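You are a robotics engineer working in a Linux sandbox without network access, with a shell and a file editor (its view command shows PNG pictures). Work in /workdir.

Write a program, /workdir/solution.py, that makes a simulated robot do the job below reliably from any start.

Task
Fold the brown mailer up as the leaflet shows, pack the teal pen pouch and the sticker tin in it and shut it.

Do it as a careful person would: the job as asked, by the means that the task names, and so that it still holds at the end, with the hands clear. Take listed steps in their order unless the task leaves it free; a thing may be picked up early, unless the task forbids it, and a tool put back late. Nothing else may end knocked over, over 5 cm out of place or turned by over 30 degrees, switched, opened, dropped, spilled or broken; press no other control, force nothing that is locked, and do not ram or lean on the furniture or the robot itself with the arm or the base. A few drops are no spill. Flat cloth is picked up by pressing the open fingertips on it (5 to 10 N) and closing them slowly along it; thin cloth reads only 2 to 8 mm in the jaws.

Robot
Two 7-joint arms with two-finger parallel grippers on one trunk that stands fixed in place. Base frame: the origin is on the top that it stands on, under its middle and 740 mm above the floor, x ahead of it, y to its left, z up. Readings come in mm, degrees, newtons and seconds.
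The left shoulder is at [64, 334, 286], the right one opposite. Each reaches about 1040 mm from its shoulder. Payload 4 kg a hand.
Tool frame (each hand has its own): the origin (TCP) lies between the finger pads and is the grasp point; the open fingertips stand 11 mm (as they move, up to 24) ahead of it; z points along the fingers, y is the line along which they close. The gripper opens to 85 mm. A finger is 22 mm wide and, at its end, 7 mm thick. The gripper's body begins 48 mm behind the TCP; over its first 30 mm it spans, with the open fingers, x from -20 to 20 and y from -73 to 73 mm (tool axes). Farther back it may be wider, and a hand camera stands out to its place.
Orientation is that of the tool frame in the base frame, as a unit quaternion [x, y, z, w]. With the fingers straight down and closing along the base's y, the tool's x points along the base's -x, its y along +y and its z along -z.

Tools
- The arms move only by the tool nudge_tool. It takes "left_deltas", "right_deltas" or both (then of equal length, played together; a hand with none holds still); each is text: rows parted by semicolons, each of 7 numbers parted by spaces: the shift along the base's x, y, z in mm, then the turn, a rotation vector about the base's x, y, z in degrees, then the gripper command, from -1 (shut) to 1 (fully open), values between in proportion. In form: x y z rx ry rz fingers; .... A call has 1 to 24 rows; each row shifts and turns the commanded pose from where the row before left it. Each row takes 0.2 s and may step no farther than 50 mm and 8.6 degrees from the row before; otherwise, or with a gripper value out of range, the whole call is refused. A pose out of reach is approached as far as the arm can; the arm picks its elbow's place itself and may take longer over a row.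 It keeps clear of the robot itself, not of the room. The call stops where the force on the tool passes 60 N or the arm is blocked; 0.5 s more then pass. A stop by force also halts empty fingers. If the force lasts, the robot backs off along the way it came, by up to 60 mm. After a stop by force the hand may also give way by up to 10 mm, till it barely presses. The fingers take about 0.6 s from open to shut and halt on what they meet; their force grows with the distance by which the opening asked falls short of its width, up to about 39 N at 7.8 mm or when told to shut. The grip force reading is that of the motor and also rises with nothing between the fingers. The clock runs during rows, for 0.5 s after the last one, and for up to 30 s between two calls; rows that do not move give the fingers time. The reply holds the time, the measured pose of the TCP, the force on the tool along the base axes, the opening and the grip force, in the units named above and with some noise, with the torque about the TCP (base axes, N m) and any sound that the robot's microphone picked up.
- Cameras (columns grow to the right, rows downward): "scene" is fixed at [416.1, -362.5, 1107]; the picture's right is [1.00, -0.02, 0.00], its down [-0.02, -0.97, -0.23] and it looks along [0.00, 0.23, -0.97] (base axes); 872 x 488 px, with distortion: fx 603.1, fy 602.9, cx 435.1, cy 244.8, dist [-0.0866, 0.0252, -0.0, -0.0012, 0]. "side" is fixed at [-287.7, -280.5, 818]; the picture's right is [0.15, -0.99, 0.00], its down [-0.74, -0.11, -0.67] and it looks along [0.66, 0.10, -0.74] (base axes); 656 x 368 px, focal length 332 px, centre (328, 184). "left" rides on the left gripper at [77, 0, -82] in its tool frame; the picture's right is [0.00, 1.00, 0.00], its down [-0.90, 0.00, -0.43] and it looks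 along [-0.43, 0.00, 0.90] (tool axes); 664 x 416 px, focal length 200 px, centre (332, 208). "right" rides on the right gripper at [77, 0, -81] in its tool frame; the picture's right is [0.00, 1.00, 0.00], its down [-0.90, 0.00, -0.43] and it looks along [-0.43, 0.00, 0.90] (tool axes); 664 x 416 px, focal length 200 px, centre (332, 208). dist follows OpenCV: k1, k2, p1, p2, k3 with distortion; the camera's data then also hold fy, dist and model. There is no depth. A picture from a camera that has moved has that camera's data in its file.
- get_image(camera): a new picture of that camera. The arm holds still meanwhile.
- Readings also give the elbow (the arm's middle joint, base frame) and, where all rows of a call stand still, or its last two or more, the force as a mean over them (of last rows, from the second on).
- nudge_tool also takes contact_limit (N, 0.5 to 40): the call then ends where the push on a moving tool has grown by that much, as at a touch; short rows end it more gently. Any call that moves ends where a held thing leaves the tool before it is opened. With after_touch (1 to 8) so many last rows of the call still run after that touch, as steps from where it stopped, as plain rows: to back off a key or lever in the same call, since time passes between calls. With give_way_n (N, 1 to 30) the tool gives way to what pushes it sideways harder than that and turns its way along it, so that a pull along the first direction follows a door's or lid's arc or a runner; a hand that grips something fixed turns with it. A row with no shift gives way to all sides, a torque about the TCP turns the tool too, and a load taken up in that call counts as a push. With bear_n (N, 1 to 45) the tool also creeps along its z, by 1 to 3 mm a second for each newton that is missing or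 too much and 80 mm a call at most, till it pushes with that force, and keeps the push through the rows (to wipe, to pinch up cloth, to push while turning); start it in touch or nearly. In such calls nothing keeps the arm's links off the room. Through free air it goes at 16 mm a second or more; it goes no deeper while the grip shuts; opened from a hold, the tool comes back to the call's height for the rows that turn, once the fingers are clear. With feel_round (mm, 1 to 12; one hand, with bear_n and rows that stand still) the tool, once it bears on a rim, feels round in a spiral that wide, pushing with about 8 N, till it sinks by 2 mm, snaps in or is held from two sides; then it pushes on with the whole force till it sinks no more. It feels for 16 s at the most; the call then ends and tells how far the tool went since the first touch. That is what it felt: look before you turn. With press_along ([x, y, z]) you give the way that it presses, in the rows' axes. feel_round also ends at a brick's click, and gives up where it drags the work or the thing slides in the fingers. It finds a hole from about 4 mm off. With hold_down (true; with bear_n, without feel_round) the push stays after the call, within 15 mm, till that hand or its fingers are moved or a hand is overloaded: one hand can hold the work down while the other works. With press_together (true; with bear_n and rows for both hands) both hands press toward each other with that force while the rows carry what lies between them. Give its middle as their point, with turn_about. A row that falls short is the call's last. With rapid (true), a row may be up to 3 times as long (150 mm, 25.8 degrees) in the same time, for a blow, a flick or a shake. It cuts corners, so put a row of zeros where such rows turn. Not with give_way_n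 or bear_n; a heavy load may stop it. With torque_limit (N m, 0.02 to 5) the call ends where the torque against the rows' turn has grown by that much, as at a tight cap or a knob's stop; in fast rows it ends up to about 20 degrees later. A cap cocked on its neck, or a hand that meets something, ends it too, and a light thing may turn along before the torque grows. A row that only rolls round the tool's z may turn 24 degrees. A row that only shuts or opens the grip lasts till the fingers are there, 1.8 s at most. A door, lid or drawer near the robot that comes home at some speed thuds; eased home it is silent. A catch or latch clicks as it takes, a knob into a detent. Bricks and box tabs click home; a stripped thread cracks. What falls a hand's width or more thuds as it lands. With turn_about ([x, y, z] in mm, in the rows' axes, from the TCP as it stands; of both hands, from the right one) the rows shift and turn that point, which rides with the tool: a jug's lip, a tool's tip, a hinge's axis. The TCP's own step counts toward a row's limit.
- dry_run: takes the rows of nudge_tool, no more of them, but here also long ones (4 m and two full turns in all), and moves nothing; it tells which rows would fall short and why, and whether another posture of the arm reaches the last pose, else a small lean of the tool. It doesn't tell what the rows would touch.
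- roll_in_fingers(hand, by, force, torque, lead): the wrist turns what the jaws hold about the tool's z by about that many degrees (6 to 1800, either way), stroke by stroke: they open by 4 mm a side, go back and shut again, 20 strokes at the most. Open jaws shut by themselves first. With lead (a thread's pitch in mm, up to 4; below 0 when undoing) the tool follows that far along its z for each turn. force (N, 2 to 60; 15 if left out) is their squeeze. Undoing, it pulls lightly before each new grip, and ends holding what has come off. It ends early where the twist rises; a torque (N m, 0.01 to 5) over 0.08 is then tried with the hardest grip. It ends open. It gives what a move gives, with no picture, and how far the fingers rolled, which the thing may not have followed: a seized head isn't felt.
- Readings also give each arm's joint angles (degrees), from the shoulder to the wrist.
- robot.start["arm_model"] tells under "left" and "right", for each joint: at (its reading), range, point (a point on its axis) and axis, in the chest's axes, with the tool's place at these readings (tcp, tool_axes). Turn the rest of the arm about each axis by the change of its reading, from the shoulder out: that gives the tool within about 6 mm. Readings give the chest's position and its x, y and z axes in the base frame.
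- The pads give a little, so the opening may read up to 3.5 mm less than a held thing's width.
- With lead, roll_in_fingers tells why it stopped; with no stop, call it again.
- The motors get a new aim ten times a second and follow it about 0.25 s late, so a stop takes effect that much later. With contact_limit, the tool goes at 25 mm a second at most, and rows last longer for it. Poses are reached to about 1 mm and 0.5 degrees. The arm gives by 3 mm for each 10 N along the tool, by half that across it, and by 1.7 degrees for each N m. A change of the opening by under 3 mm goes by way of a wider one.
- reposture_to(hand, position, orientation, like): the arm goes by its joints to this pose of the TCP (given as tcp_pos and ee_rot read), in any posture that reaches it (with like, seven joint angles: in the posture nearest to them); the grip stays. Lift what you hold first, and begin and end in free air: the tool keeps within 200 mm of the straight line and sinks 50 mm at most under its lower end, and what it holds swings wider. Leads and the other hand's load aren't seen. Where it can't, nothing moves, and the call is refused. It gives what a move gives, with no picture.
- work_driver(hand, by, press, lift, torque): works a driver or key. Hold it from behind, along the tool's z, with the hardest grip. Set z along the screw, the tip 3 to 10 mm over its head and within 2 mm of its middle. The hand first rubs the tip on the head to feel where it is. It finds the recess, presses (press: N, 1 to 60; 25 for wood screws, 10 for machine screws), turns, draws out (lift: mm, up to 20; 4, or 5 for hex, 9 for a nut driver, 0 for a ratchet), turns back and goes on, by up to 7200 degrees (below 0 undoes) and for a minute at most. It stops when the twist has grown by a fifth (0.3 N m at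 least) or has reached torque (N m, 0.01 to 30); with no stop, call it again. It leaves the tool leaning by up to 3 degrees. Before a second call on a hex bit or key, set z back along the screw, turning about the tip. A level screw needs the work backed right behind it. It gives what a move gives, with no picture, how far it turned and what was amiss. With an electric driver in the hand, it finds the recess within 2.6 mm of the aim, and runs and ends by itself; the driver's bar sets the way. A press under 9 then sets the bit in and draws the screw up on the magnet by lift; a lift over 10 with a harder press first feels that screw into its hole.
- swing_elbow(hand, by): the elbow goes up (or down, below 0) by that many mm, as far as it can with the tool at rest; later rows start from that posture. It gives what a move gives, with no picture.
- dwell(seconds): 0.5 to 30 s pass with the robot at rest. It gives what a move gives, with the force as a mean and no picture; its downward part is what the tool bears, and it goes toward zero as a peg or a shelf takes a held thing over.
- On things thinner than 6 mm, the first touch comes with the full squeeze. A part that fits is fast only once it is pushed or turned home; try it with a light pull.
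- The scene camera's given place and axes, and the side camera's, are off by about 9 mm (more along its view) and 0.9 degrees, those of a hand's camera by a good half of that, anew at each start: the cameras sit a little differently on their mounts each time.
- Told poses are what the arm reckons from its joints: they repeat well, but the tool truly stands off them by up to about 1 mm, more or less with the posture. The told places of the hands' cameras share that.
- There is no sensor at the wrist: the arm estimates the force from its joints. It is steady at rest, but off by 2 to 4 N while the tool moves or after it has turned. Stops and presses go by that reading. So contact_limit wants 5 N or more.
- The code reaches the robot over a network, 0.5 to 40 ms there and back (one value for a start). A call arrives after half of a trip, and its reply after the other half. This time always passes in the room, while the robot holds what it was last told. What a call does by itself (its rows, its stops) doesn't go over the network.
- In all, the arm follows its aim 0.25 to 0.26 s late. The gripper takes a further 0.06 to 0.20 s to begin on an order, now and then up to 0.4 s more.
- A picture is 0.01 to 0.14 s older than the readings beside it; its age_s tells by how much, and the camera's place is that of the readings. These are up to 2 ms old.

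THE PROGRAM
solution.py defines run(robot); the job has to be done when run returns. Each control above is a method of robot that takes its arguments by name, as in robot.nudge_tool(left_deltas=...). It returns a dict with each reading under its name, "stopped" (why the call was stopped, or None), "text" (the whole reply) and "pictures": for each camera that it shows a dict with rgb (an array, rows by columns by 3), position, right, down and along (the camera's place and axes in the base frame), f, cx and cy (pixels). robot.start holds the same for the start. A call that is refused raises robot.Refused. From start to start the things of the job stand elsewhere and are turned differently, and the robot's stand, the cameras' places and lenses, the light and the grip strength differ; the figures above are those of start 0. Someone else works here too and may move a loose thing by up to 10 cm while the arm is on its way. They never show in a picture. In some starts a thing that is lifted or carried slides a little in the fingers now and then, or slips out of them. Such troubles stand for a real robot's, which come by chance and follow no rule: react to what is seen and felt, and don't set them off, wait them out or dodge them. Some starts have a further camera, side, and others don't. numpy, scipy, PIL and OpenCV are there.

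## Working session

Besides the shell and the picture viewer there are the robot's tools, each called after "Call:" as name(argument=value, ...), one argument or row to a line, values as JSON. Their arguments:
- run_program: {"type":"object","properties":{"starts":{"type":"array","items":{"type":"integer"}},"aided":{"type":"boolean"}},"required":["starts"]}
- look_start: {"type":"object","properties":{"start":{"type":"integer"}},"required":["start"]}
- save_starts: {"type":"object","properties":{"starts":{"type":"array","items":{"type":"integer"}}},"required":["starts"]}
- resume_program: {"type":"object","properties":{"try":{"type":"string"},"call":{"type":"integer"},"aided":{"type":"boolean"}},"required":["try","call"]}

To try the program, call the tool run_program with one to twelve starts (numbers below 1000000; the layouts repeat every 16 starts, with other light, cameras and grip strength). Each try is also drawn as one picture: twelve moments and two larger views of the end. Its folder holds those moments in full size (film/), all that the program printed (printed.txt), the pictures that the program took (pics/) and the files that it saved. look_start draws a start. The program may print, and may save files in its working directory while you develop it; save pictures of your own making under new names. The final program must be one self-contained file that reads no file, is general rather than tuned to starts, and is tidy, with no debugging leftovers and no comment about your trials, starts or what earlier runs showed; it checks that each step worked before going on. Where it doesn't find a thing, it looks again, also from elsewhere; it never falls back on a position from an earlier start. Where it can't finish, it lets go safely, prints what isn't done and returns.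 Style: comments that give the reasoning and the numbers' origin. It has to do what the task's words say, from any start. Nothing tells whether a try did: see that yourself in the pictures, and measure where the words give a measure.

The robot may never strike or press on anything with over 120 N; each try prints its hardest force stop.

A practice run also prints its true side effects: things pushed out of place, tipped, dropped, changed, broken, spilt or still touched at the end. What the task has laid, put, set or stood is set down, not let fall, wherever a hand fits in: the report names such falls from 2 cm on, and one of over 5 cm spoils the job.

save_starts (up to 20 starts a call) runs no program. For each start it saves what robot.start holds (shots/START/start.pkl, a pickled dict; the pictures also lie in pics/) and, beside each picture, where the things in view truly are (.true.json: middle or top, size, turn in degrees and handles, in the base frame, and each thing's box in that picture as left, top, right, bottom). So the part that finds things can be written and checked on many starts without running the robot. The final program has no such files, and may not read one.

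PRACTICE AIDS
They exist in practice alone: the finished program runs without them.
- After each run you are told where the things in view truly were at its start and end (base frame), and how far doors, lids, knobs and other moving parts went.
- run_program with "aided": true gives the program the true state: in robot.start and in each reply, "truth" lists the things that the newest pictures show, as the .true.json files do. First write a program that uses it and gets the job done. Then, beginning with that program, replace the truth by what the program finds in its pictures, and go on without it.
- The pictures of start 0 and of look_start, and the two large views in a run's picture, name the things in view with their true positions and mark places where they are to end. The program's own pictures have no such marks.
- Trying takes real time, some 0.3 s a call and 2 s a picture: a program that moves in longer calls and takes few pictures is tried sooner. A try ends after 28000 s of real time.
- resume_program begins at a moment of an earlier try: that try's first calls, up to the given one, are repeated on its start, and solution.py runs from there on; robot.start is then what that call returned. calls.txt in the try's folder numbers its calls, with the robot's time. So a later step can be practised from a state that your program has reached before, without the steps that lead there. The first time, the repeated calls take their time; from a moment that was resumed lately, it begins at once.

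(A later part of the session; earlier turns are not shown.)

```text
truly, at the end (base frame, mm): brown mailer middle [286.0, -21.0, 2.0], turned 98.0 degrees; teal pen pouch middle [290.0, -18.0, 14.0], turned 9.0 degrees; brown mailer inside top [282.0, -22.0, 3.0], turned 98.0 degrees; sticker tin middle [294.0, -20.0, 34.0], turned -128.0 degrees; brown mailer right wall top middle [272.0, 73.0, 65.0], turned to 89.0 degrees (shut 90.0, open 0.0); brown mailer left wall top middle [300.0, -116.0, 65.0], turned to 90.2 degrees (shut 90.0, open 0.0); brown mailer right lid wing middle [267.0, 64.0, 42.0], turned to 88.9 degrees (shut 90.0, open 0.0); brown mailer left lid wing middle [293.0, -109.0, 42.0], turned to 88.9 degrees (shut 90.0, open 0.0); brown mailer right outer wall middle [272.0, 76.0, 33.0], turned to 89.5 degrees (shut 90.0, open 0.0); brown mailer left outer wall middle [300.0, -119.0, 33.0], turned to 89.5 degrees (shut 90.0, open 0.0); brown mailer right inner wall middle [273.0, 69.0, 34.0], turned to 90.3 degrees (shut 90.0, open 0.0); brown mailer right front ear middle [306.0, 78.0, 34.0], turned to 89.4 degrees (shut 90.0, open 0.0); brown mailer left inner wall middle [299.0, -112.0, 34.0], turned to 89.2 degrees (shut 90.0, open 0.0); brown mailer left front ear middle [334.0, -110.0, 34.0], turned to 89.4 degrees (shut 90.0, open 0.0); brown mailer left back ear middle [266.0, -121.0, 34.0], turned to 89.4 degrees (shut 90.0, open 0.0); brown mailer lid middle [279.0, -22.0, 65.0], turned to 93.8 degrees (shut 90.0, open 0.0)
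truly, parts that move: brown mailer left front ear turns from 90 (shut) to 0 (open) degrees: -0 at the start, -39.2 to 150.2 on the way, 89.4 at the end; brown mailer right front ear turns from 90 (shut) to 0 (open) degrees: -0 at the start, -39.2 to 149.6 on the way, 89.4 at the end; brown mailer front wall turns from 90 (shut) to 0 (open) degrees: 0 at the start, 0 to 149.6 on the way, 84.2 at the end; brown mailer right inner wall turns from 90 (shut) to 0 (open) degrees: 0 at the start, 0 to 107.8 on the way, 90.3 at the end; brown mailer right wall top turns from 90 (shut) to 0 (open) degrees: 0 at the start, 0 to 99.4 on the way, 89 at the end; brown mailer left outer wall turns from 90 (shut) to 0 (open) degrees: -0 at the start, -0 to 90.4 on the way, 89.5 at the end; brown mailer left wall top turns from 90 (shut) to 0 (open) degrees: 0 at the start, 0 to 94.8 on the way, 90.2 at the end; brown mailer right outer wall turns from 90 (shut) to 0 (open) degrees: -0 at the start, -0 to 90.4 on the way, 89.5 at the end
228 pen pouch: it does not sit well in the fingers
242 pen pouch: left hand out of reach, approached as far as the arm can: row 2 (row 2: the arm would meet the othe
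257 pen pouch: left hand out of reach, approached as far as the arm can: row 6 (row 6: the arm would meet the othe
272 pen pouch: left hand out of reach, approached as far as the arm can: row 6 (row 6: the arm would meet the othe
287 pen pouch: left hand out of reach, approached as far as the arm can: row 6 (row 6: the arm would meet the othe
302 pen pouch: left hand out of reach, approached as far as the arm can: row 6 (row 6: the arm would meet the othe
317 pen pouch: left hand out of reach, approached as far as the arm can: row 6 (row 6: the arm would meet the othe
332 pen pouch: left hand out of reach, approached as far as the arm can: row 6 (row 6: the arm would meet the othe
348 pen pouch: left hand out of reach, approached as far as the arm can: row 2 (row 2: the arm would meet the othe
363 pen pouch: left hand out of reach, approached as far as the arm can: row 6 (row 6: the arm would meet the othe
370 fold the right side: there is no room for the work
DONE 928.2

start 408: the program ran to its end; ended at 892 s after 549 calls; force stops 0; side effects: none; picture: runs/060_start408/film.png
truly, at the start (base frame, mm): brown mailer middle [202.0, 75.0, 2.0], turned 116.0 degrees; teal pen pouch middle [155.0, -310.0, 11.0], turned 9.0 degrees; brown mailer inside top [198.0, 73.0, 3.0], turned 116.0 degrees; sticker tin middle [214.0, 342.0, 9.0], turned -158.0 degrees; brown mailer left front ear middle [332.0, 5.0, 2.0], turned to -0.0 degrees (shut 90.0, open 0.0); brown mailer left inner wall middle [289.0, -104.0, 2.0], turned to 0.0 degrees (shut 90.0, open 0.0); brown mailer left wall top middle [274.0, -74.0, 2.0], turned to 0.0 degrees (shut 90.0, open 0.0); brown mailer left outer wall middle [259.0, -42.0, 2.0], turned to -0.0 degrees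 (shut 90.0, open 0.0); brown mailer front wall middle [281.0, 113.0, 2.0], turned to 0.0 degrees (shut 90.0, open 0.0); brown mailer left back ear middle [177.0, -71.0, 2.0], turned to 0.0 degrees (shut 90.0, open 0.0); brown mailer right front ear middle [227.0, 220.0, 2.0], turned to -0.0 degrees (shut 90.0, open 0.0); brown mailer back wall middle [123.0, 36.0, 2.0], turned to -0.0 degrees (shut 90.0, open 0.0); brown mailer left lid wing middle [93.0, -101.0, 2.0], turned to 0.0 degrees (shut 90.0, open 0.0); brown mailer right outer wall middle [145.0, 191.0, 2.0], turned to -0.0 degrees (shut 90.0, open 0.0); brown mailer right wall top middle [130.0, 223.0, 2.0], turned to 0.0 degrees (shut 90.0, open 0.0)
truly, at the end (base frame, mm): brown mailer middle [304.0, -1.0, 2.0], turned 90.0 degrees; teal pen pouch middle [309.0, 4.0, 14.0], turned -2.0 degrees; brown mailer inside top [300.0, -1.0, 3.0], turned 90.0 degrees; brown mailer left wall top middle [303.0, -96.0, 65.0], turned to 91.0 degrees (shut 90.0, open 0.0); brown mailer right wall top middle [304.0, 95.0, 64.0], turned to 92.4 degrees (shut 90.0, open 0.0); brown mailer left lid wing middle [300.0, -88.0, 42.0], turned to 88.9 degrees (shut 90.0, open 0.0); brown mailer right lid wing middle [301.0, 87.0, 42.0], turned to 88.9 degrees (shut 90.0, open 0.0); brown mailer left outer wall middle [303.0, -99.0, 33.0], turned to 89.5 degrees (shut 90.0, open 0.0); brown mailer right outer wall middle [304.0, 98.0, 33.0], turned to 89.5 degrees (shut 90.0, open 0.0); brown mailer left inner wall middle [303.0, -92.0, 33.0], turned to 88.4 degrees (shut 90.0, open 0.0); brown mailer right inner wall middle [304.0, 91.0, 33.0], turned to 86.9 degrees (shut 90.0, open 0.0); brown mailer left front ear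 middle [336.0, -96.0, 33.0], turned to 89.5 degrees (shut 90.0, open 0.0); brown mailer right back ear middle [272.0, 95.0, 33.0], turned to 89.5 degrees (shut 90.0, open 0.0); brown mailer right front ear middle [338.0, 94.0, 33.0], turned to 89.5 degrees (shut 90.0, open 0.0); brown mailer left back ear middle [270.0, -95.0, 33.0], turned to 89.5 degrees (shut 90.0, open 0.0); brown mailer lid middle [300.0, -1.0, 65.0], turned to 91.6 degrees (shut 90.0, open 0.0)
truly, parts that move: brown mailer left front ear turns from 90 (shut) to 0 (open) degrees: -0 at the start, -42.8 to 151 on the way, 89.5 at the end; brown mailer left inner wall turns from 90 (shut) to 0 (open) degrees: 0 at the start, 0 to 109.6 on the way, 88.4 at the end; brown mailer left wall top turns from 90 (shut) to 0 (open) degrees: 0 at the start, 0 to 95.1 on the way, 91 at the end; brown mailer left outer wall turns from 90 (shut) to 0 (open) degrees: -0 at the start, -0 to 90.4 on the way, 89.5 at the end; brown mailer front wall turns from 90 (shut) to 0 (open) degrees: 0 at the start, 0 to 150.5 on the way, 86.8 at the end; brown mailer left back ear turns from 90 (shut) to 0 (open) degrees: 0 at the start, 0 to 169.8 on the way, 89.5 at the end; brown mailer right front ear turns from 90 (shut) to 0 (open) degrees: -0 at the start, -42.8 to 149.6 on the way, 89.5 at the end; brown mailer back wall turns from 90 (shut) to 0 (open) degrees: -0 at the start, -0 to 90.2 on the way, 87.9 at the end
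414 sticker tin: it does not sit well in the fingers
DONE 883.1

start 409: the program ran to its end; ended at 671 s after 418 calls; force stops 0; side effects: none; picture: runs/060_start409/film.png
truly, at the start (base frame, mm): brown mailer middle [217.0, -244.0, 2.0], turned 80.0 degrees; teal pen pouch middle [206.0, -594.0, 11.0], turned -146.0 degrees; brown mailer inside top [213.0, -244.0, 3.0], turned 80.0 degrees; sticker tin middle [109.0, 46.0, 9.0], turned -131.0 degrees; brown mailer right inner wall middle [252.0, -48.0, 2.0], turned to 0.0 degrees (shut 90.0, open 0.0); brown mailer right front ear middle [323.0, -141.0, 2.0], turned to -0.0 degrees (shut 90.0, open 0.0); brown mailer right wall top middle [246.0, -82.0, 2.0], turned to 0.0 degrees (shut 90.0, open 0.0); brown mailer right outer wall middle [239.0, -116.0, 2.0], turned to -0.0 degrees (shut 90.0, open 0.0); brown mailer right back ear middle [152.0, -111.0, 2.0], turned to 0.0 degrees (shut 90.0, open 0.0); brown mailer front wall middle [303.0, -260.0, 2.0], turned to 0.0 degrees (shut 90.0, open 0.0); brown mailer right lid wing middle [64.0, -105.0, 2.0], turned to 0.0 degrees (shut 90.0, open 0.0); brown mailer back wall middle [130.0, -229.0, 2.0], turned to -0.0 degrees (shut 90.0, open 0.0); brown mailer left inner wall middle [182.0, -440.0, 2.0], turned to 0.0 degrees (shut 90.0, open 0.0)
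truly, at the end (base frame, mm): brown mailer middle [327.0, -143.0, 2.0], turned 103.0 degrees; teal pen pouch middle [331.0, -142.0, 14.0], turned 13.0 degrees; brown mailer inside top [323.0, -144.0, 3.0], turned 103.0 degrees; sticker tin middle [333.0, -140.0, 34.0], turned -159.0 degrees; brown mailer left wall top middle [348.0, -236.0, 64.0], turned to 93.3 degrees (shut 90.0, open 0.0); brown mailer right wall top middle [306.0, -50.0, 64.0], turned to 91.1 degrees (shut 90.0, open 0.0); brown mailer left lid wing middle [340.0, -230.0, 42.0], turned to 88.9 degrees (shut 90.0, open 0.0); brown mailer right lid wing middle [302.0, -59.0, 42.0], turned to 88.9 degrees (shut 90.0, open 0.0); brown mailer left outer wall middle [348.0, -239.0, 33.0], turned to 89.5 degrees (shut 90.0, open 0.0); brown mailer right outer wall middle [305.0, -47.0, 33.0], turned to 89.5 degrees (shut 90.0, open 0.0); brown mailer left inner wall middle [347.0, -233.0, 33.0], turned to 86.0 degrees (shut 90.0, open 0.0); brown mailer right inner wall middle [307.0, -54.0, 33.0], turned to 88.2 degrees (shut 90.0, open 0.0); brown mailer right front ear middle [339.0, -43.0, 33.0], turned to 89.5 degrees (shut 90.0, open 0.0); brown mailer left back ear middle [314.0, -244.0, 34.0], turned to 89.5 degrees (shut 90.0, open 0.0); brown mailer left front ear middle [381.0, -229.0, 33.0], turned to 89.5 degrees (shut 90.0, open 0.0); brown mailer lid middle [320.0, -145.0, 65.0], turned to 93.9 degrees (shut 90.0, open 0.0)
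truly, parts that move: brown mailer right inner wall turns from 90 (shut) to 0 (open) degrees: 0 at the start, 0 to 109.1 on the way, 88.2 at the end; brown mailer right front ear turns from 90 (shut) to 0 (open) degrees: -0 at the start, -27.9 to 150.2 on the way, 89.5 at the end; brown mailer right wall top turns from 90 (shut) to 0 (open) degrees: 0 at the start, 0 to 99.4 on the way, 91.1 at the end; brown mailer right outer wall turns from 90 (shut) to 0 (open) degrees: -0 at the start, -0.1 to 90.4 on the way, 89.5 at the end; brown mailer right back ear turns from 90 (shut) to 0 (open) degrees: 0 at the start, -0.1 to 170.8 on the way, 89.5 at the end; brown mailer front wall turns from 90 (shut) to 0 (open) degrees: 0 at the start, -0.1 to 146.9 on the way, 85.9 at the end; brown mailer right lid wing turns from 90 (shut) to 0 (open) degrees: 0 at the start, 0 to 96 on the way, 88.9 at the end; brown mailer back wall turns from 90 (shut) to 0 (open) degrees: -0 at the start, -0 to 89 on the way, 85.2 at the end
sticker tin: it slipped out of the fingers
DONE 662.6

start 411: the program ran to its end; ended at 636 s after 394 calls; force stops 0; side effects: none; picture: runs/060_start411/film.png
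truly, at the start (base frame, mm): brown mailer middle [254.0, -154.0, 2.0], turned 115.0 degrees; teal pen pouch middle [228.0, -517.0, 11.0], turned -48.0 degrees; brown mailer inside top [250.0, -155.0, 3.0], turned 115.0 degrees; sticker tin middle [145.0, 171.0, 9.0], turned 133.0 degrees; brown mailer left inner wall middle [337.0, -334.0, 2.0], turned to 0.0 degrees (shut 90.0, open 0.0); brown mailer left wall top middle [323.0, -303.0, 2.0], turned to 0.0 degrees (shut 90.0, open 0.0); brown mailer left outer wall middle [308.0, -272.0, 2.0], turned to -0.0 degrees (shut 90.0, open 0.0); brown mailer left back ear middle [225.0, -299.0, 2.0], turned to 0.0 degrees (shut 90.0, open 0.0); brown mailer left front ear middle [382.0, -226.0, 2.0], turned to -0.0 degrees (shut 90.0, open 0.0); brown mailer front wall middle [333.0, -117.0, 2.0], turned to 0.0 degrees (shut 90.0, open 0.0); brown mailer right front ear middle [282.0, -8.0, 2.0], turned to -0.0 degrees (shut 90.0, open 0.0); brown mailer left lid wing middle [141.0, -327.0, 2.0], turned to 0.0 degrees (shut 90.0, open 0.0)
truly, at the end (base frame, mm): brown mailer middle [323.0, -141.0, 2.0], turned 104.0 degrees; teal pen pouch middle [333.0, -141.0, 14.0], turned 11.0 degrees; brown mailer inside top [319.0, -142.0, 3.0], turned 104.0 degrees; sticker tin middle [335.0, -136.0, 34.0], turned -125.0 degrees; brown mailer left wall top middle [345.0, -233.0, 64.0], turned to 92.2 degrees (shut 90.0, open 0.0); brown mailer right wall top middle [300.0, -48.0, 65.0], turned to 90.9 degrees (shut 90.0, open 0.0); brown mailer left lid wing middle [337.0, -227.0, 41.0], turned to 89.0 degrees (shut 90.0, open 0.0); brown mailer right lid wing middle [296.0, -57.0, 41.0], turned to 89.0 degrees (shut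 90.0, open 0.0); brown mailer left outer wall middle [346.0, -237.0, 33.0], turned to 89.5 degrees (shut 90.0, open 0.0); brown mailer right outer wall middle [299.0, -45.0, 33.0], turned to 89.5 degrees (shut 90.0, open 0.0); brown mailer left inner wall middle [344.0, -230.0, 33.0], turned to 87.1 degrees (shut 90.0, open 0.0); brown mailer right inner wall middle [301.0, -52.0, 33.0], turned to 88.4 degrees (shut 90.0, open 0.0); brown mailer right front ear middle [334.0, -40.0, 34.0], turned to 89.4 degrees (shut 90.0, open 0.0); brown mailer left front ear middle [378.0, -225.0, 34.0], turned to 89.4 degrees (shut 90.0, open 0.0); brown mailer left back ear middle [312.0, -241.0, 34.0], turned to 89.5 degrees (shut 90.0, open 0.0); brown mailer right back ear middle [267.0, -56.0, 34.0], turned to 89.5 degrees (shut 90.0, open 0.0)
truly, parts that move: brown mailer left inner wall turns from 90 (shut) to 0 (open) degrees: 0 at the start, 0 to 110.3 on the way, 87.1 at the end; brown mailer left wall top turns from 90 (shut) to 0 (open) degrees: 0 at the start, 0 to 94.4 on the way, 92.2 at the end; brown mailer left outer wall turns from 90 (shut) to 0 (open) degrees: -0 at the start, -0 to 90.1 on the way, 89.5 at the end; brown mailer left back ear turns from 90 (shut) to 0 (open) degrees: 0 at the start, 0 to 170.4 on the way, 89.5 at the end; brown mailer left front ear turns from 90 (shut) to 0 (open) degrees: -0 at the start, -35.3 to 150.2 on the way, 89.4 at the end; brown mailer front wall turns from 90 (shut) to 0 (open) degrees: 0 at the start, 0 to 148.7 on the way, 84.6 at the end; brown mailer right front ear turns from 90 (shut) to 0 (open) degrees: -0 at the start, -35.3 to 150.5 on the way, 89.4 at the end; brown mailer left lid wing turns from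 90 (shut) to 0 (open) degrees: 0 at the start, 0 to 96.2 on the way, 89 at the end
DONE 635.3

start 414: the program ran to its end; ended at 843 s after 590 calls; force stops 0; side effects: none; picture: runs/060_start414/film.png
truly, at the start (base frame, mm): brown mailer middle [138.0, 160.0, 2.0], turned 129.0 degrees; teal pen pouch middle [72.0, 545.0, 11.0], turned 164.0 degrees; brown mailer inside top [135.0, 157.0, 3.0], turned 129.0 degrees; sticker tin middle [37.0, -133.0, 9.0], turned -142.0 degrees; mailer leaflet middle [454.0, 195.0, 133.0], turned -73.0 degrees; brown mailer left inner wall middle [264.0, 6.0, 2.0], turned to 0.0 degrees (shut 90.0, open 0.0); brown mailer left wall top middle [242.0, 32.0, 2.0], turned to 0.0 degrees (shut 90.0, open 0.0); brown mailer left front ear middle [281.0, 122.0, 2.0], turned to -0.0 degrees (shut 90.0, open 0.0); brown mailer left outer wall middle [220.0, 59.0, 2.0], turned to -0.0 degrees (shut 90.0, open 0.0); brown mailer left back ear middle [147.0, 12.0, 2.0], turned to 0.0 degrees (shut 90.0, open 0.0); brown mailer front wall middle [206.0, 215.0, 2.0], turned to 0.0 degrees (shut 90.0, open 0.0); brown mailer left lid wing middle [72.0, -36.0, 2.0], turned to 0.0 degrees (shut 90.0, open 0.0); brown mailer back wall middle [70.0, 104.0, 2.0], turned to -0.0 degrees (shut 90.0, open 0.0)
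truly, at the end (base frame, mm): brown mailer middle [286.0, -159.0, 2.0], turned 90.0 degrees; teal pen pouch middle [289.0, -160.0, 14.0], turned 179.0 degrees; brown mailer inside top [282.0, -159.0, 3.0], turned 90.0 degrees; sticker tin middle [285.0, -160.0, 34.0], turned 117.0 degrees; brown mailer right lid wing middle [243.0, -59.0, 119.0], turned to 56.4 degrees (shut 90.0, open 0.0); brown mailer tuck flap middle [237.0, -159.0, 198.0], turned to 28.4 degrees (shut 90.0, open 0.0); brown mailer left lid wing middle [243.0, -259.0, 119.0], turned to 56.2 degrees (shut 90.0, open 0.0); brown mailer lid middle [223.0, -159.0, 119.0], turned to 5.9 degrees (shut 90.0, open 0.0); brown mailer right wall top middle [286.0, -63.0, 64.0], turned to 91.6 degrees (shut 90.0, open 0.0); brown mailer left wall top middle [286.0, -254.0, 65.0], turned to 90.5 degrees (shut 90.0, open 0.0); brown mailer right back ear middle [251.0, -64.0, 34.0], turned to 89.5 degrees (shut 90.0, open 0.0); brown mailer right outer wall middle [286.0, -60.0, 33.0], turned to 89.5 degrees (shut 90.0, open 0.0); brown mailer right inner wall middle [286.0, -67.0, 33.0], turned to 87.7 degrees (shut 90.0, open 0.0); brown mailer left front ear middle [318.0, -254.0, 32.0], turned to 89.5 degrees (shut 90.0, open 0.0); brown mailer left outer wall middle [286.0, -257.0, 33.0], turned to 89.5 degrees (shut 90.0, open 0.0); brown mailer left inner wall middle [286.0, -250.0, 34.0], turned to 88.9 degrees (shut 90.0, open 0.0)
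truly, parts that move: brown mailer left inner wall turns from 90 (shut) to 0 (open) degrees: 0 at the start, -0.2 to 109.2 on the way, 88.9 at the end; brown mailer left wall top turns from 90 (shut) to 0 (open) degrees: 0 at the start, -0.2 to 99.3 on the way, 90.5 at the end; brown mailer left front ear turns from 90 (shut) to 0 (open) degrees: -0 at the start, -47.9 to 149 on the way, 89.5 at the end; brown mailer left outer wall turns from 90 (shut) to 0 (open) degrees: -0 at the start, -0 to 90.4 on the way, 89.5 at the end; brown mailer left back ear turns from 90 (shut) to 0 (open) degrees: 0 at the start, 0 to 169.5 on the way, 89.5 at the end; brown mailer front wall turns from 90 (shut) to 0 (open) degrees: 0 at the start, 0 to 151.8 on the way, 89.7 at the end; brown mailer left lid wing turns from 90 (shut) to 0 (open) degrees: 0 at the start, 0 to 97.9 on the way, 56.2 at the end; brown mailer back wall turns from 90 (shut) to 0 (open) degrees: -0 at the start, -0.1 to 88.7 on the way, 84.4 at the end
530 fold the wings in: stopped in row 2 (right hand): the arm was blocked (upper arm on something outside); the co
534 fold the wings in: stopped in row 2 (right hand): the arm was blocked (upper arm on something outside); the co
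538 fold the wings in: stopped in row 2 (right hand): the arm was blocked (upper arm on something outside); the co
542 fold the wings in: stopped in row 2 (right hand): the arm was blocked (upper arm on something outside); the co
589 fold the wings in: stopped in row 2 (right hand): the arm was blocked (upper arm on something outside); the co
FAIL fold the wings in 589 Trouble('could not fold the wings in')
```

```bash
cd /workdir && wc -l src/*.py
```

```text
  126 src/10_base.py
  105 src/20_blank.py
  235 src/30_arms.py
  251 src/40_vision.py
  203 src/45_track.py
  244 src/50_plan.py
  324 src/60_stages.py
  526 src/70_job.py
 2014 total
```

```bash
cd /workdir && cat src/10_base.py src/20_blank.py src/30_arms.py
```

```text
"""Fold a roll-end mailer from its flat blank, pack a pouch and a tin, and shut it.

Card springs back, so every crease is overfolded until it stays near its final angle.
The work is cut into stages. Each is a list of hand moves written in the box's own frame;
a planner picks a place on the table where the stage suits the arms and the room, the box
is moved there, and the hand cameras measure the box's place and creases before and after.

Units are mm, degrees, newtons and seconds. Box frame: the origin is under the middle of
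the floor panel, u runs along the box, v towards the lid, z up. The box is worked with its
lid towards the robot, so side +1 (+u) belongs to the left arm and side -1 to the right.
"""
import re
from collections import namedtuple
from contextlib import suppress

import cv2
import numpy as np
from scipy import ndimage
from scipy.spatial.transform import Rotation

# ---------------------------------------------------------------------------- geometry

X, Y, Z = np.eye(3)
SIDES = (1, -1)
ARM = {1: "left", -1: "right"}


class Trouble(Exception):
    """A step did not work; the caller may try it again or give up."""


def vec(*values):
    return np.array(values, float)


def sin(degrees):
    return np.sin(np.radians(degrees))


def cos(degrees):
    return np.cos(np.radians(degrees))


def atan2(y, x):
    return np.degrees(np.arctan2(y, x))


def wrap(degrees):
    return (degrees + 180) % 360 - 180


def norm(v):
    return np.sqrt(np.einsum("...i,...i", v, v))


def unit(v):
    return v / np.maximum(norm(v), 1e-9)[..., None]


def rot(axis, degrees):
    return Rotation.from_rotvec(unit(axis) * degrees, degrees=True).as_matrix()


def span(first, last, step):
    """Evenly spaced values after `first` up to `last`, at most `step` apart."""
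    return np.linspace(first, last, max(1, int(np.ceil(abs(last - first) / step))) + 1)[1:]


def grid(*axes):
    """Every combination of the axes' values, one per row."""
    return np.stack(np.meshgrid(*axes, indexing="ij"), -1).reshape(-1, len(axes)).astype(float)


def placed(points, place):
    """Points (n, 3) of a thing that stands at place = (x, y, yaw), or at each of many places."""
    x, y, yaw = np.moveaxis(np.asarray(place, float), -1, 0)[..., None]
    u, v, z = np.asarray(points, float).T
    c, s = cos(yaw), sin(yaw)
    return np.stack(np.broadcast_arrays(x + c * u - s * v, y + s * u + c * v, z), -1)


def local(points, place):
    """The inverse of `placed`, for one place."""
    return (points - vec(place[0], place[1], 0)) @ rot(Z, place[2])


def tool_axes(z, x):
    """Tool orientation with the fingers along z and the camera on the side of x."""
    z = unit(z)
    x = unit(x - z * (x @ z))
    return np.c_[x, np.cross(z, x), z]


def tip_length(opening):
    """Fingertips ahead of the TCP: they swing on 57 mm links, from 24 shut to 11 open."""
    return np.sqrt(57.15 ** 2 - (opening / 2 - 5.5) ** 2) - 32.9


class Pose(namedtuple("Pose", "p R w")):
    """A hand's TCP, orientation and opening."""

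    def jaws(self, opening):
        return self._replace(w=opening)

    def raised(self, height):
        return self._replace(p=self.p + height * Z)

    def drawn(self, distance):
        """Drawn back along the fingers."""
        return self._replace(p=self.p - distance * self.R[:, 2])

    def at(self, place):
        """From the frame of a thing at `place` to the base frame."""
        return Pose(placed([self.p], place)[0], rot(Z, place[2]) @ self.R, self.w)

    def seen_from(self, place):
        return Pose(local(self.p, place), rot(Z, -place[2]) @ self.R, self.w)


def tip(u, v, z, cam=-90, lean=0, tilt=0, w=0, point=(0, 0)):
    """The pose that puts the middle of the fingertips, or `point` beside it (tool x, y), at
    u, v, z. The camera is on the side `cam`; the wrist leans towards -v and tilts towards +u."""
    R = rot(X, lean) @ rot(Y, tilt) @ tool_axes(-Z, vec(cos(cam), sin(cam), 0))
    return Pose(vec(u, v, z) - R @ vec(*point, tip_length(w)), R, w)


# ---------------------------------------------------------------------------- the mailer

# The die cut, measured on the flat blank. Creases lie in the middle of the 3 mm card.
HALF_CARD = 1.5
WALL_V, EAR_U, SIDE_U, WING_U = 56.6, 95, 98.3, 87  # creases, from the middle of the floor
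WALL, LID = 62.9, 108.8  # height of a wall, depth of the lid
RIM_V = WALL_V + WALL
EAR_END, SIDE_END = 146, 230

Panel = namedtuple("Panel", "parent outward crease outline")


def die_cut():
    """The panels by name, parents first. Outlines run along the cut edges and the creases."""
    def both_halves(half):
        return [(-u, v) for u, v in half[::-1]] + half

    notch = [(10 * sin(a), -RIM_V + 10 * cos(a)) for a in (15, 50, 90)]
    ear = [(EAR_U, 59.5), (EAR_END, 59.5), (EAR_END, 102), (120, 115.5), (EAR_U, 117.5)]
    wing = [(WING_U, 122), (104, 127), (120, 138), (133, 154), (141, 172), (141, 207),
            (WING_U, 225)]
    inner = [(168.1, 54), (SIDE_END, 51), (SIDE_END, 38), (232, 37), (232, 22), (SIDE_END, 21)]
    tuck_v = RIM_V + LID
    panels = {
        # The floor's angle is to the table: the lid's weight can tip it up about its back edge.
        "floor": Panel(None, -Y, -WALL_V, both_halves([(SIDE_U, -WALL_V), (SIDE_U, WALL_V)])),
        "front": Panel("floor", -Y, WALL_V,
                       both_halves(notch + [(EAR_U, -RIM_V), (EAR_U, -WALL_V)])),
        "back": Panel("floor", Y, WALL_V, both_halves([(EAR_U, WALL_V), (EAR_U, RIM_V)])),
        "lid": Panel("back", Y, RIM_V, both_halves([(WING_U, RIM_V), (WING_U, tuck_v)])),
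        "tuck": Panel("lid", Y, tuck_v,
                      both_halves([(83, tuck_v), (83, 266), (80, 276), (73, 283), (63, 286)])),
    }
    for s in SIDES:
        for name, parent, crease, outline in (
                ("front ear", "front", EAR_U, [(u, -v) for u, v in ear]),
                ("back ear", "back", EAR_U, ear),
                ("wing", "lid", WING_U, wing),
                ("outer", "floor", SIDE_U, [(SIDE_U, -58), (161.3, -58), (161.3, 58), (SIDE_U, 58)]),
                ("top", ("outer", s), 161.3, [(161.3, -58), (168.1, -58), (168.1, 58), (161.3, 58)]),
                ("inner", ("top", s), 168.1, inner + [(u, -v) for u, v in inner[::-1]])):
            panels[name, s] = Panel(parent, s * X, crease, [(s * u, v) for u, v in outline])
    return panels


PANELS = die_cut()
NAMES = list(PANELS)
FLAT = dict.fromkeys(NAMES, 0.0)


def side_creases(side):
    """The creases that a side fixes once it is rolled over the ears and locked in the floor."""
    return [(name, side) for name in ("outer", "top", "inner", "front ear", "back ear")]


def label_map():
    """Each square mm of the flat blank, at [v + 300, u + 300], holds its panel's number."""
    labels = np.full((600, 600), -1, np.int32)
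    for number, panel in enumerate(PANELS.values()):
        cv2.fillPoly(labels, [np.int32(np.round(panel.outline)) + 300], number)
    return labels


LABELS = label_map()


def panel_at(points):
    column, row = np.moveaxis(np.clip(points[..., :2] + 300.5, 0, 599).astype(int), -1, 0)
    return LABELS[row, column]


def edge_samples(pitch=7):
    """Points along all panel outlines: panel number, place and outward direction."""
    samples = []
    for number, panel in enumerate(PANELS.values()):
        corners = np.c_[panel.outline, np.full(len(panel.outline), HALF_CARD)]
        sense = np.sign(cv2.contourArea(np.float32(panel.outline), True))
        for a, b in zip(corners, np.roll(corners, -1, 0)):
            count = int(round(norm(b - a) / pitch))
            samples += [(number, a + (b - a) * (k + 0.5) / count, sense * unit(np.cross(b - a, Z)))
                        for k in range(count)]
    return map(np.array, zip(*samples))


EDGE_PANEL, EDGE_POINT, EDGE_OUT = edge_samples()
EDGE_NEXT = panel_at(EDGE_POINT + 3 * EDGE_OUT)  # the panel across a crease or slit, else -1


def panel_frames(folds):
    """Rotations and shifts that take the panels from the flat blank to the folded box."""
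    frames = {None: (np.eye(3), np.zeros(3))}
    for name, panel in PANELS.items():
        R, t = frames[panel.parent]
        turn = rot(np.cross(panel.outward, Z), folds[name])
        pivot = panel.crease * panel.outward + HALF_CARD * Z
        frames[name] = R @ turn, t + R @ (pivot - turn @ pivot)
    return [np.array([frames[name][k] for name in NAMES]) for k in (0, 1)]


def box_edges(folds):
    """The edge samples of the folded box, in the box frame."""
    R, t = panel_frames(folds)
    return np.einsum("nij,nj->ni", R[EDGE_PANEL], EDGE_POINT) + t[EDGE_PANEL]


# ---------------------------------------------------------------------------- the arms

# Lengths between shoulder, elbow, wrist and TCP, from the robot's arm model.
UPPER_ARM, FOREARM, HAND = 421, 314, 310
SHOULDER = {side: vec(60, side * 330, 286) for side in SIDES}
PAD = 11  # half the width of a finger


def hand_balls(opening):
    """Balls (x, y, z, radius; tool frame) that cover a hand. The last one is the wrist."""
    end = tip_length(opening)
    finger = [(opening / 2 + 4, end - 10, 12), (opening / 2 + 6, end - 30, 14),
              (0.4 * opening + 18, end - 55, 20), (opening / 8 + 40, -60, 23)]
    camera_and_mounts = [(80, 0, -100, 29), (-40, 0, -104, 24), (50, 0, -170, 42)]
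    body = [(0, 0, -82, 39), (0, 0, -130, 42), (0, 0, -190, 46), (0, 0, -250, 46),
            (0, 0, -HAND, 52)]
    fingers = [(0, side * y, z, radius) for side in SIDES for y, z, radius in finger]
    return np.array(fingers + camera_and_mounts + body, float)


def hand_shape(pose):
    """Centres and radii of the balls of a hand at `pose`."""
    balls = hand_balls(pose.w)
    return pose.p + balls[:, :3] @ pose.R.T, balls[:, 3]


def upright_elbow(side, wrist):
    """The elbow when it is in the vertical plane through shoulder and wrist."""
    reach = np.clip(norm(wrist - SHOULDER[side]), 150, UPPER_ARM + FOREARM - 1)[..., None]
    along = unit(wrist - SHOULDER[side])
    up = unit(Z - along * along[..., 2:])
    ahead = (UPPER_ARM ** 2 - FOREARM ** 2 + reach ** 2) / (2 * reach)
    return SHOULDER[side] + ahead * along + np.sqrt(UPPER_ARM ** 2 - ahead ** 2) * up


class Links:
    """One arm's model. For each step of the tool the robot turns the joints as little as it
    can. That lets the elbow drift sideways by 150 mm and more, in a way that can be foretold."""

    def __init__(self, start, side):
        model = start["arm_model"][ARM[side]]
        self.zero, self.range, self.axes = (np.array(model[key]) for key in ("at", "range", "axis"))
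        self.points = np.vstack([model["point"], model["tcp"]]) + start["chest position"]
        self.tool = np.transpose(model["tool_axes"])

    def posed(self, angles):
        """The joints' points and the TCP, the joints' axes, and the tool's orientation."""
        points, axes, R = self.points.copy(), self.axes.copy(), self.tool
        for k, angle in enumerate(angles - self.zero):
            turn = rot(axes[k], angle)
            points[k:] = points[k] + (points[k:] - points[k]) @ turn.T
            axes[k:], R = axes[k:] @ turn.T, turn @ R
        return points, axes, R

    def elbow(self, angles):
        return self.posed(angles)[0][3]

    def follow(self, angles, pose):
        """The joint angles near `angles` that put the tool at `pose`."""
        for _ in range(2):
            points, axes, R = self.posed(angles)
            slopes = np.c_[np.cross(axes, points[-1] - points[:-1]), HAND * axes].T
            miss = np.r_[pose.p - points[-1], HAND * Rotation.from_matrix(pose.R @ R.T).as_rotvec()]
            angles = angles + np.degrees(np.linalg.lstsq(slopes, miss, rcond=0.02)[0])
        return angles

    def swings(self, angles, pose, sense):
        """Postures for the same pose, with the upper arm rolled ever farther in one sense."""
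        low, high = np.minimum(self.range[:, 0] + 5, angles - 2), np.maximum(self.range[:, 1] - 5, angles + 2)
        postures = []
        while len(postures) < 40 and ((low < angles) & (angles < high)).all():
            postures.append(angles)
            angles = self.follow(angles + 7 * sense * np.eye(7)[2], pose)
        return postures


class Arms:
    """Turns paths of poses into rows for nudge_tool and keeps track of the commanded poses."""

    def __init__(self, robot):
        self.robot = robot
        self.reply = robot.start
        self.aim = {side: self.pose(side) for side in SIDES}
        self.links = {side: Links(robot.start, side) for side in SIDES}
        self.wall_gap = lambda point: np.inf  # until the room has been seen
        self.clicks = 0

    def read(self, side, name):
        return np.array(self.reply[f"{ARM[side]}_{name}"], float)

    def pose(self, side):
        R = Rotation.from_quat(self.read(side, "ee_rot")).as_matrix()
        return Pose(self.read(side, "tcp_pos"), R, float(np.clip(self.read(side, "width"), 0, 85)))

    def holds(self, side):
        """Whether the fingers are shut on something thicker than card."""
        return self.aim[side].w == 0 and self.read(side, "width") > 25

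    def balls(self, side):
        """Balls (x, y, z, radius) that cover an arm as it stands, with what it holds."""
        pose, elbow = self.pose(side), self.read(side, "elbow")
        centres, radii = hand_shape(pose)
        balls = [np.c_[centres, radii], ball_chain(centres[-1], elbow, 50),
                 ball_chain(elbow, SHOULDER[side], 58)]
        if self.holds(side):
            balls.append(ball_chain(*(pose.p + pose.R @ vec(x, 0, 20) for x in (-45, 45)), 30))
        return np.vstack(balls)

    def note(self, reply):
        self.reply = reply
        self.clicks += str(reply.get("heard", "")).count("click")

    def sync(self, *sides):
        for side in sides:
            self.aim[side] = self.pose(side).jaws(self.aim[side].w)

    def wait(self, seconds):
        self.note(self.robot.dwell(seconds=seconds))

    def rows(self, paths, step, turn):
        """Cut equally long paths into rows, so that the hands pass their waypoints together."""
        rows, here = [], {side: self.aim[side] for side in paths}
        for poses in zip(*paths.values()):
            goal = dict(zip(paths, poses))
            shift = {s: goal[s].p - here[s].p for s in goal}
            twist = {s: Rotation.from_matrix(goal[s].R @ here[s].R.T).as_rotvec(degrees=True)
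                     for s in goal}
            count = max(1, *(max(norm(shift[s]) / step, norm(twist[s]) / turn) for s in goal))
            rows += [{s: Pose(here[s].p + part * shift[s],
                              rot(twist[s], part * norm(twist[s])) @ here[s].R, goal[s].w)
                      for s in goal} for part in span(0, 1, 1.001 / count)]
            here = goal
        return rows

    def send(self, rows, **options):
        """One call of nudge_tool. Returns why it ended early, if it did."""
        for side in rows[0]:
            lines = []
            for pose in (row[side] for row in rows):
                twist = Rotation.from_matrix(pose.R @ self.aim[side].R.T).as_rotvec(degrees=True)
                numbers = *(pose.p - self.aim[side].p), *twist, np.clip(pose.w / 42.5 - 1, -1, 1)
                lines.append(" ".join(f"{number:.4f}" for number in numbers))
                self.aim[side] = pose
            options[f"{ARM[side]}_deltas"] = "; ".join(lines)
        self.note(self.robot.nudge_tool(**options))
        why = self.reply["stopped"] or "".join(
            f"{key}: {value}" for key, value in self.reply.items() if "out of reach" in key)
        if why:
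            self.sync(*SIDES)  # after a stop the robot aims both hands at where they are
        return why

    def move(self, paths, step=40, turn=8):
        """Follow {side: [Pose, ...]} at `step` mm and `turn` degrees a row at most."""
        rows, stops = self.rows(paths, step, turn), 0
        while rows:
            others = {side: self.aim[side] for side in SIDES if side not in rows[0]}
            count = self.mind_walls(rows[:24])
            why = self.send(rows[:count])
            if not why:
                rows = rows[count:]
                continue
            last = int((re.findall(r"row (\d+)", why) or [count])[0]) - 1
            miss = max(norm(self.aim[side].p - pose.p) for side, pose in rows[last].items())
            stops += 1
            # Two stops are harmless: a row that falls just short, and "the held thing left",
            # which card also sets off when it springs from a finger that only pushed it.
            if "out of reach" in why and miss < 15 and stops < 8:
                rows[last] = {side: self.aim[side] if f"{ARM[side]} hand" in why else pose
                              for side, pose in rows[last].items()}
            elif "held thing left" not in why or stops >= 8:
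                raise Trouble(why)
            # The other hand gets its aim back, so that it keeps pressing.
            rest = [{**others, **row} for row in rows[last:]]
            rows = self.rows({side: [row[side] for row in rest] for side in SIDES}, 49, 8.5)

    def mind_walls(self, rows):
        """Swing an elbow aside if these rows would take it within 110 of a wall (it touches at
        80). Returns how many of the rows may go before that has to be done again."""
        def clear(side):
            angles = self.read(side, "joint angles")
            for number, row in enumerate(rows):
                angles = self.links[side].follow(angles, row[side])
                if self.wall_gap(self.links[side].elbow(angles)) < 110:
                    return number
            return len(rows)

        for side in rows[0]:
            if clear(side) < len(rows):
                self.place_elbow(side)
                rows = rows[:max(2, clear(side))]
        return len(rows)

    def place_elbow(self, side):
        """With the tool at rest, bring a stray elbow up, and 200 from any wall if that can be done."""
        def cost(angles):
            elbow = links.elbow(angles)
            return norm(elbow - upright) + 2.5 * max(0, 200 - self.wall_gap(elbow))

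        links, pose, now = self.links[side], self.aim[side], self.read(side, "joint angles")
        upright = upright_elbow(side, pose.drawn(HAND).p)
        if norm(links.elbow(now) - upright) < 100 and self.wall_gap(links.elbow(now)) > 185:
            return
        ways = [links.swings(now, pose, sense) for sense in SIDES]
        way = min((way[:np.argmin(list(map(cost, way))) + 1] for way in ways), key=lambda w: cost(w[-1]))
        with suppress(self.robot.Refused):
            for angles in way[:0:-3][::-1]:  # short steps keep the tool within about 1 mm
                self.reposture(side, pose, angles)

    def reposture(self, side, pose, angles):
        self.note(self.robot.reposture_to(
            hand=ARM[side], position=pose.p.tolist(), like=list(map(float, angles)),
            orientation=Rotation.from_matrix(pose.R).as_quat().tolist()))

    def twisted(self, side):
        """An upper arm that passes upright may roll half a turn, which leaves joints near their ends."""
        return abs(self.read(side, "joint angles")[[2, 4]]).max() > 100

    def untwist(self, side, pose):
        """Go by the joints to a pose in free air, with the elbow up and the rolls in mid range."""
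        heading = atan2(*(pose.p - SHOULDER[side])[1::-1])
        self.reposture(side, pose, (heading * self.links[side].axes[0, 2], 10, 0, 80, 0, 90, 0))
        self.sync(side)

    def unfold(self, poses):
        """From any start, rise above the leaflet and go to {side: pose} in a good posture."""
        def high(side):
            out = (self.aim[side].p - SHOULDER[side])[:2]
            x, y = SHOULDER[side][:2] + out * min(1, 520 / norm(out))
            return Pose(vec(x, y, 380), self.aim[side].R, poses[side].w)

        self.move({side: [high(side)] for side in SIDES})
        for side in sorted(SIDES, key=lambda s: s * self.aim[s].p[1]):  # the inner hand first
            self.untwist(side, poses[side])
```

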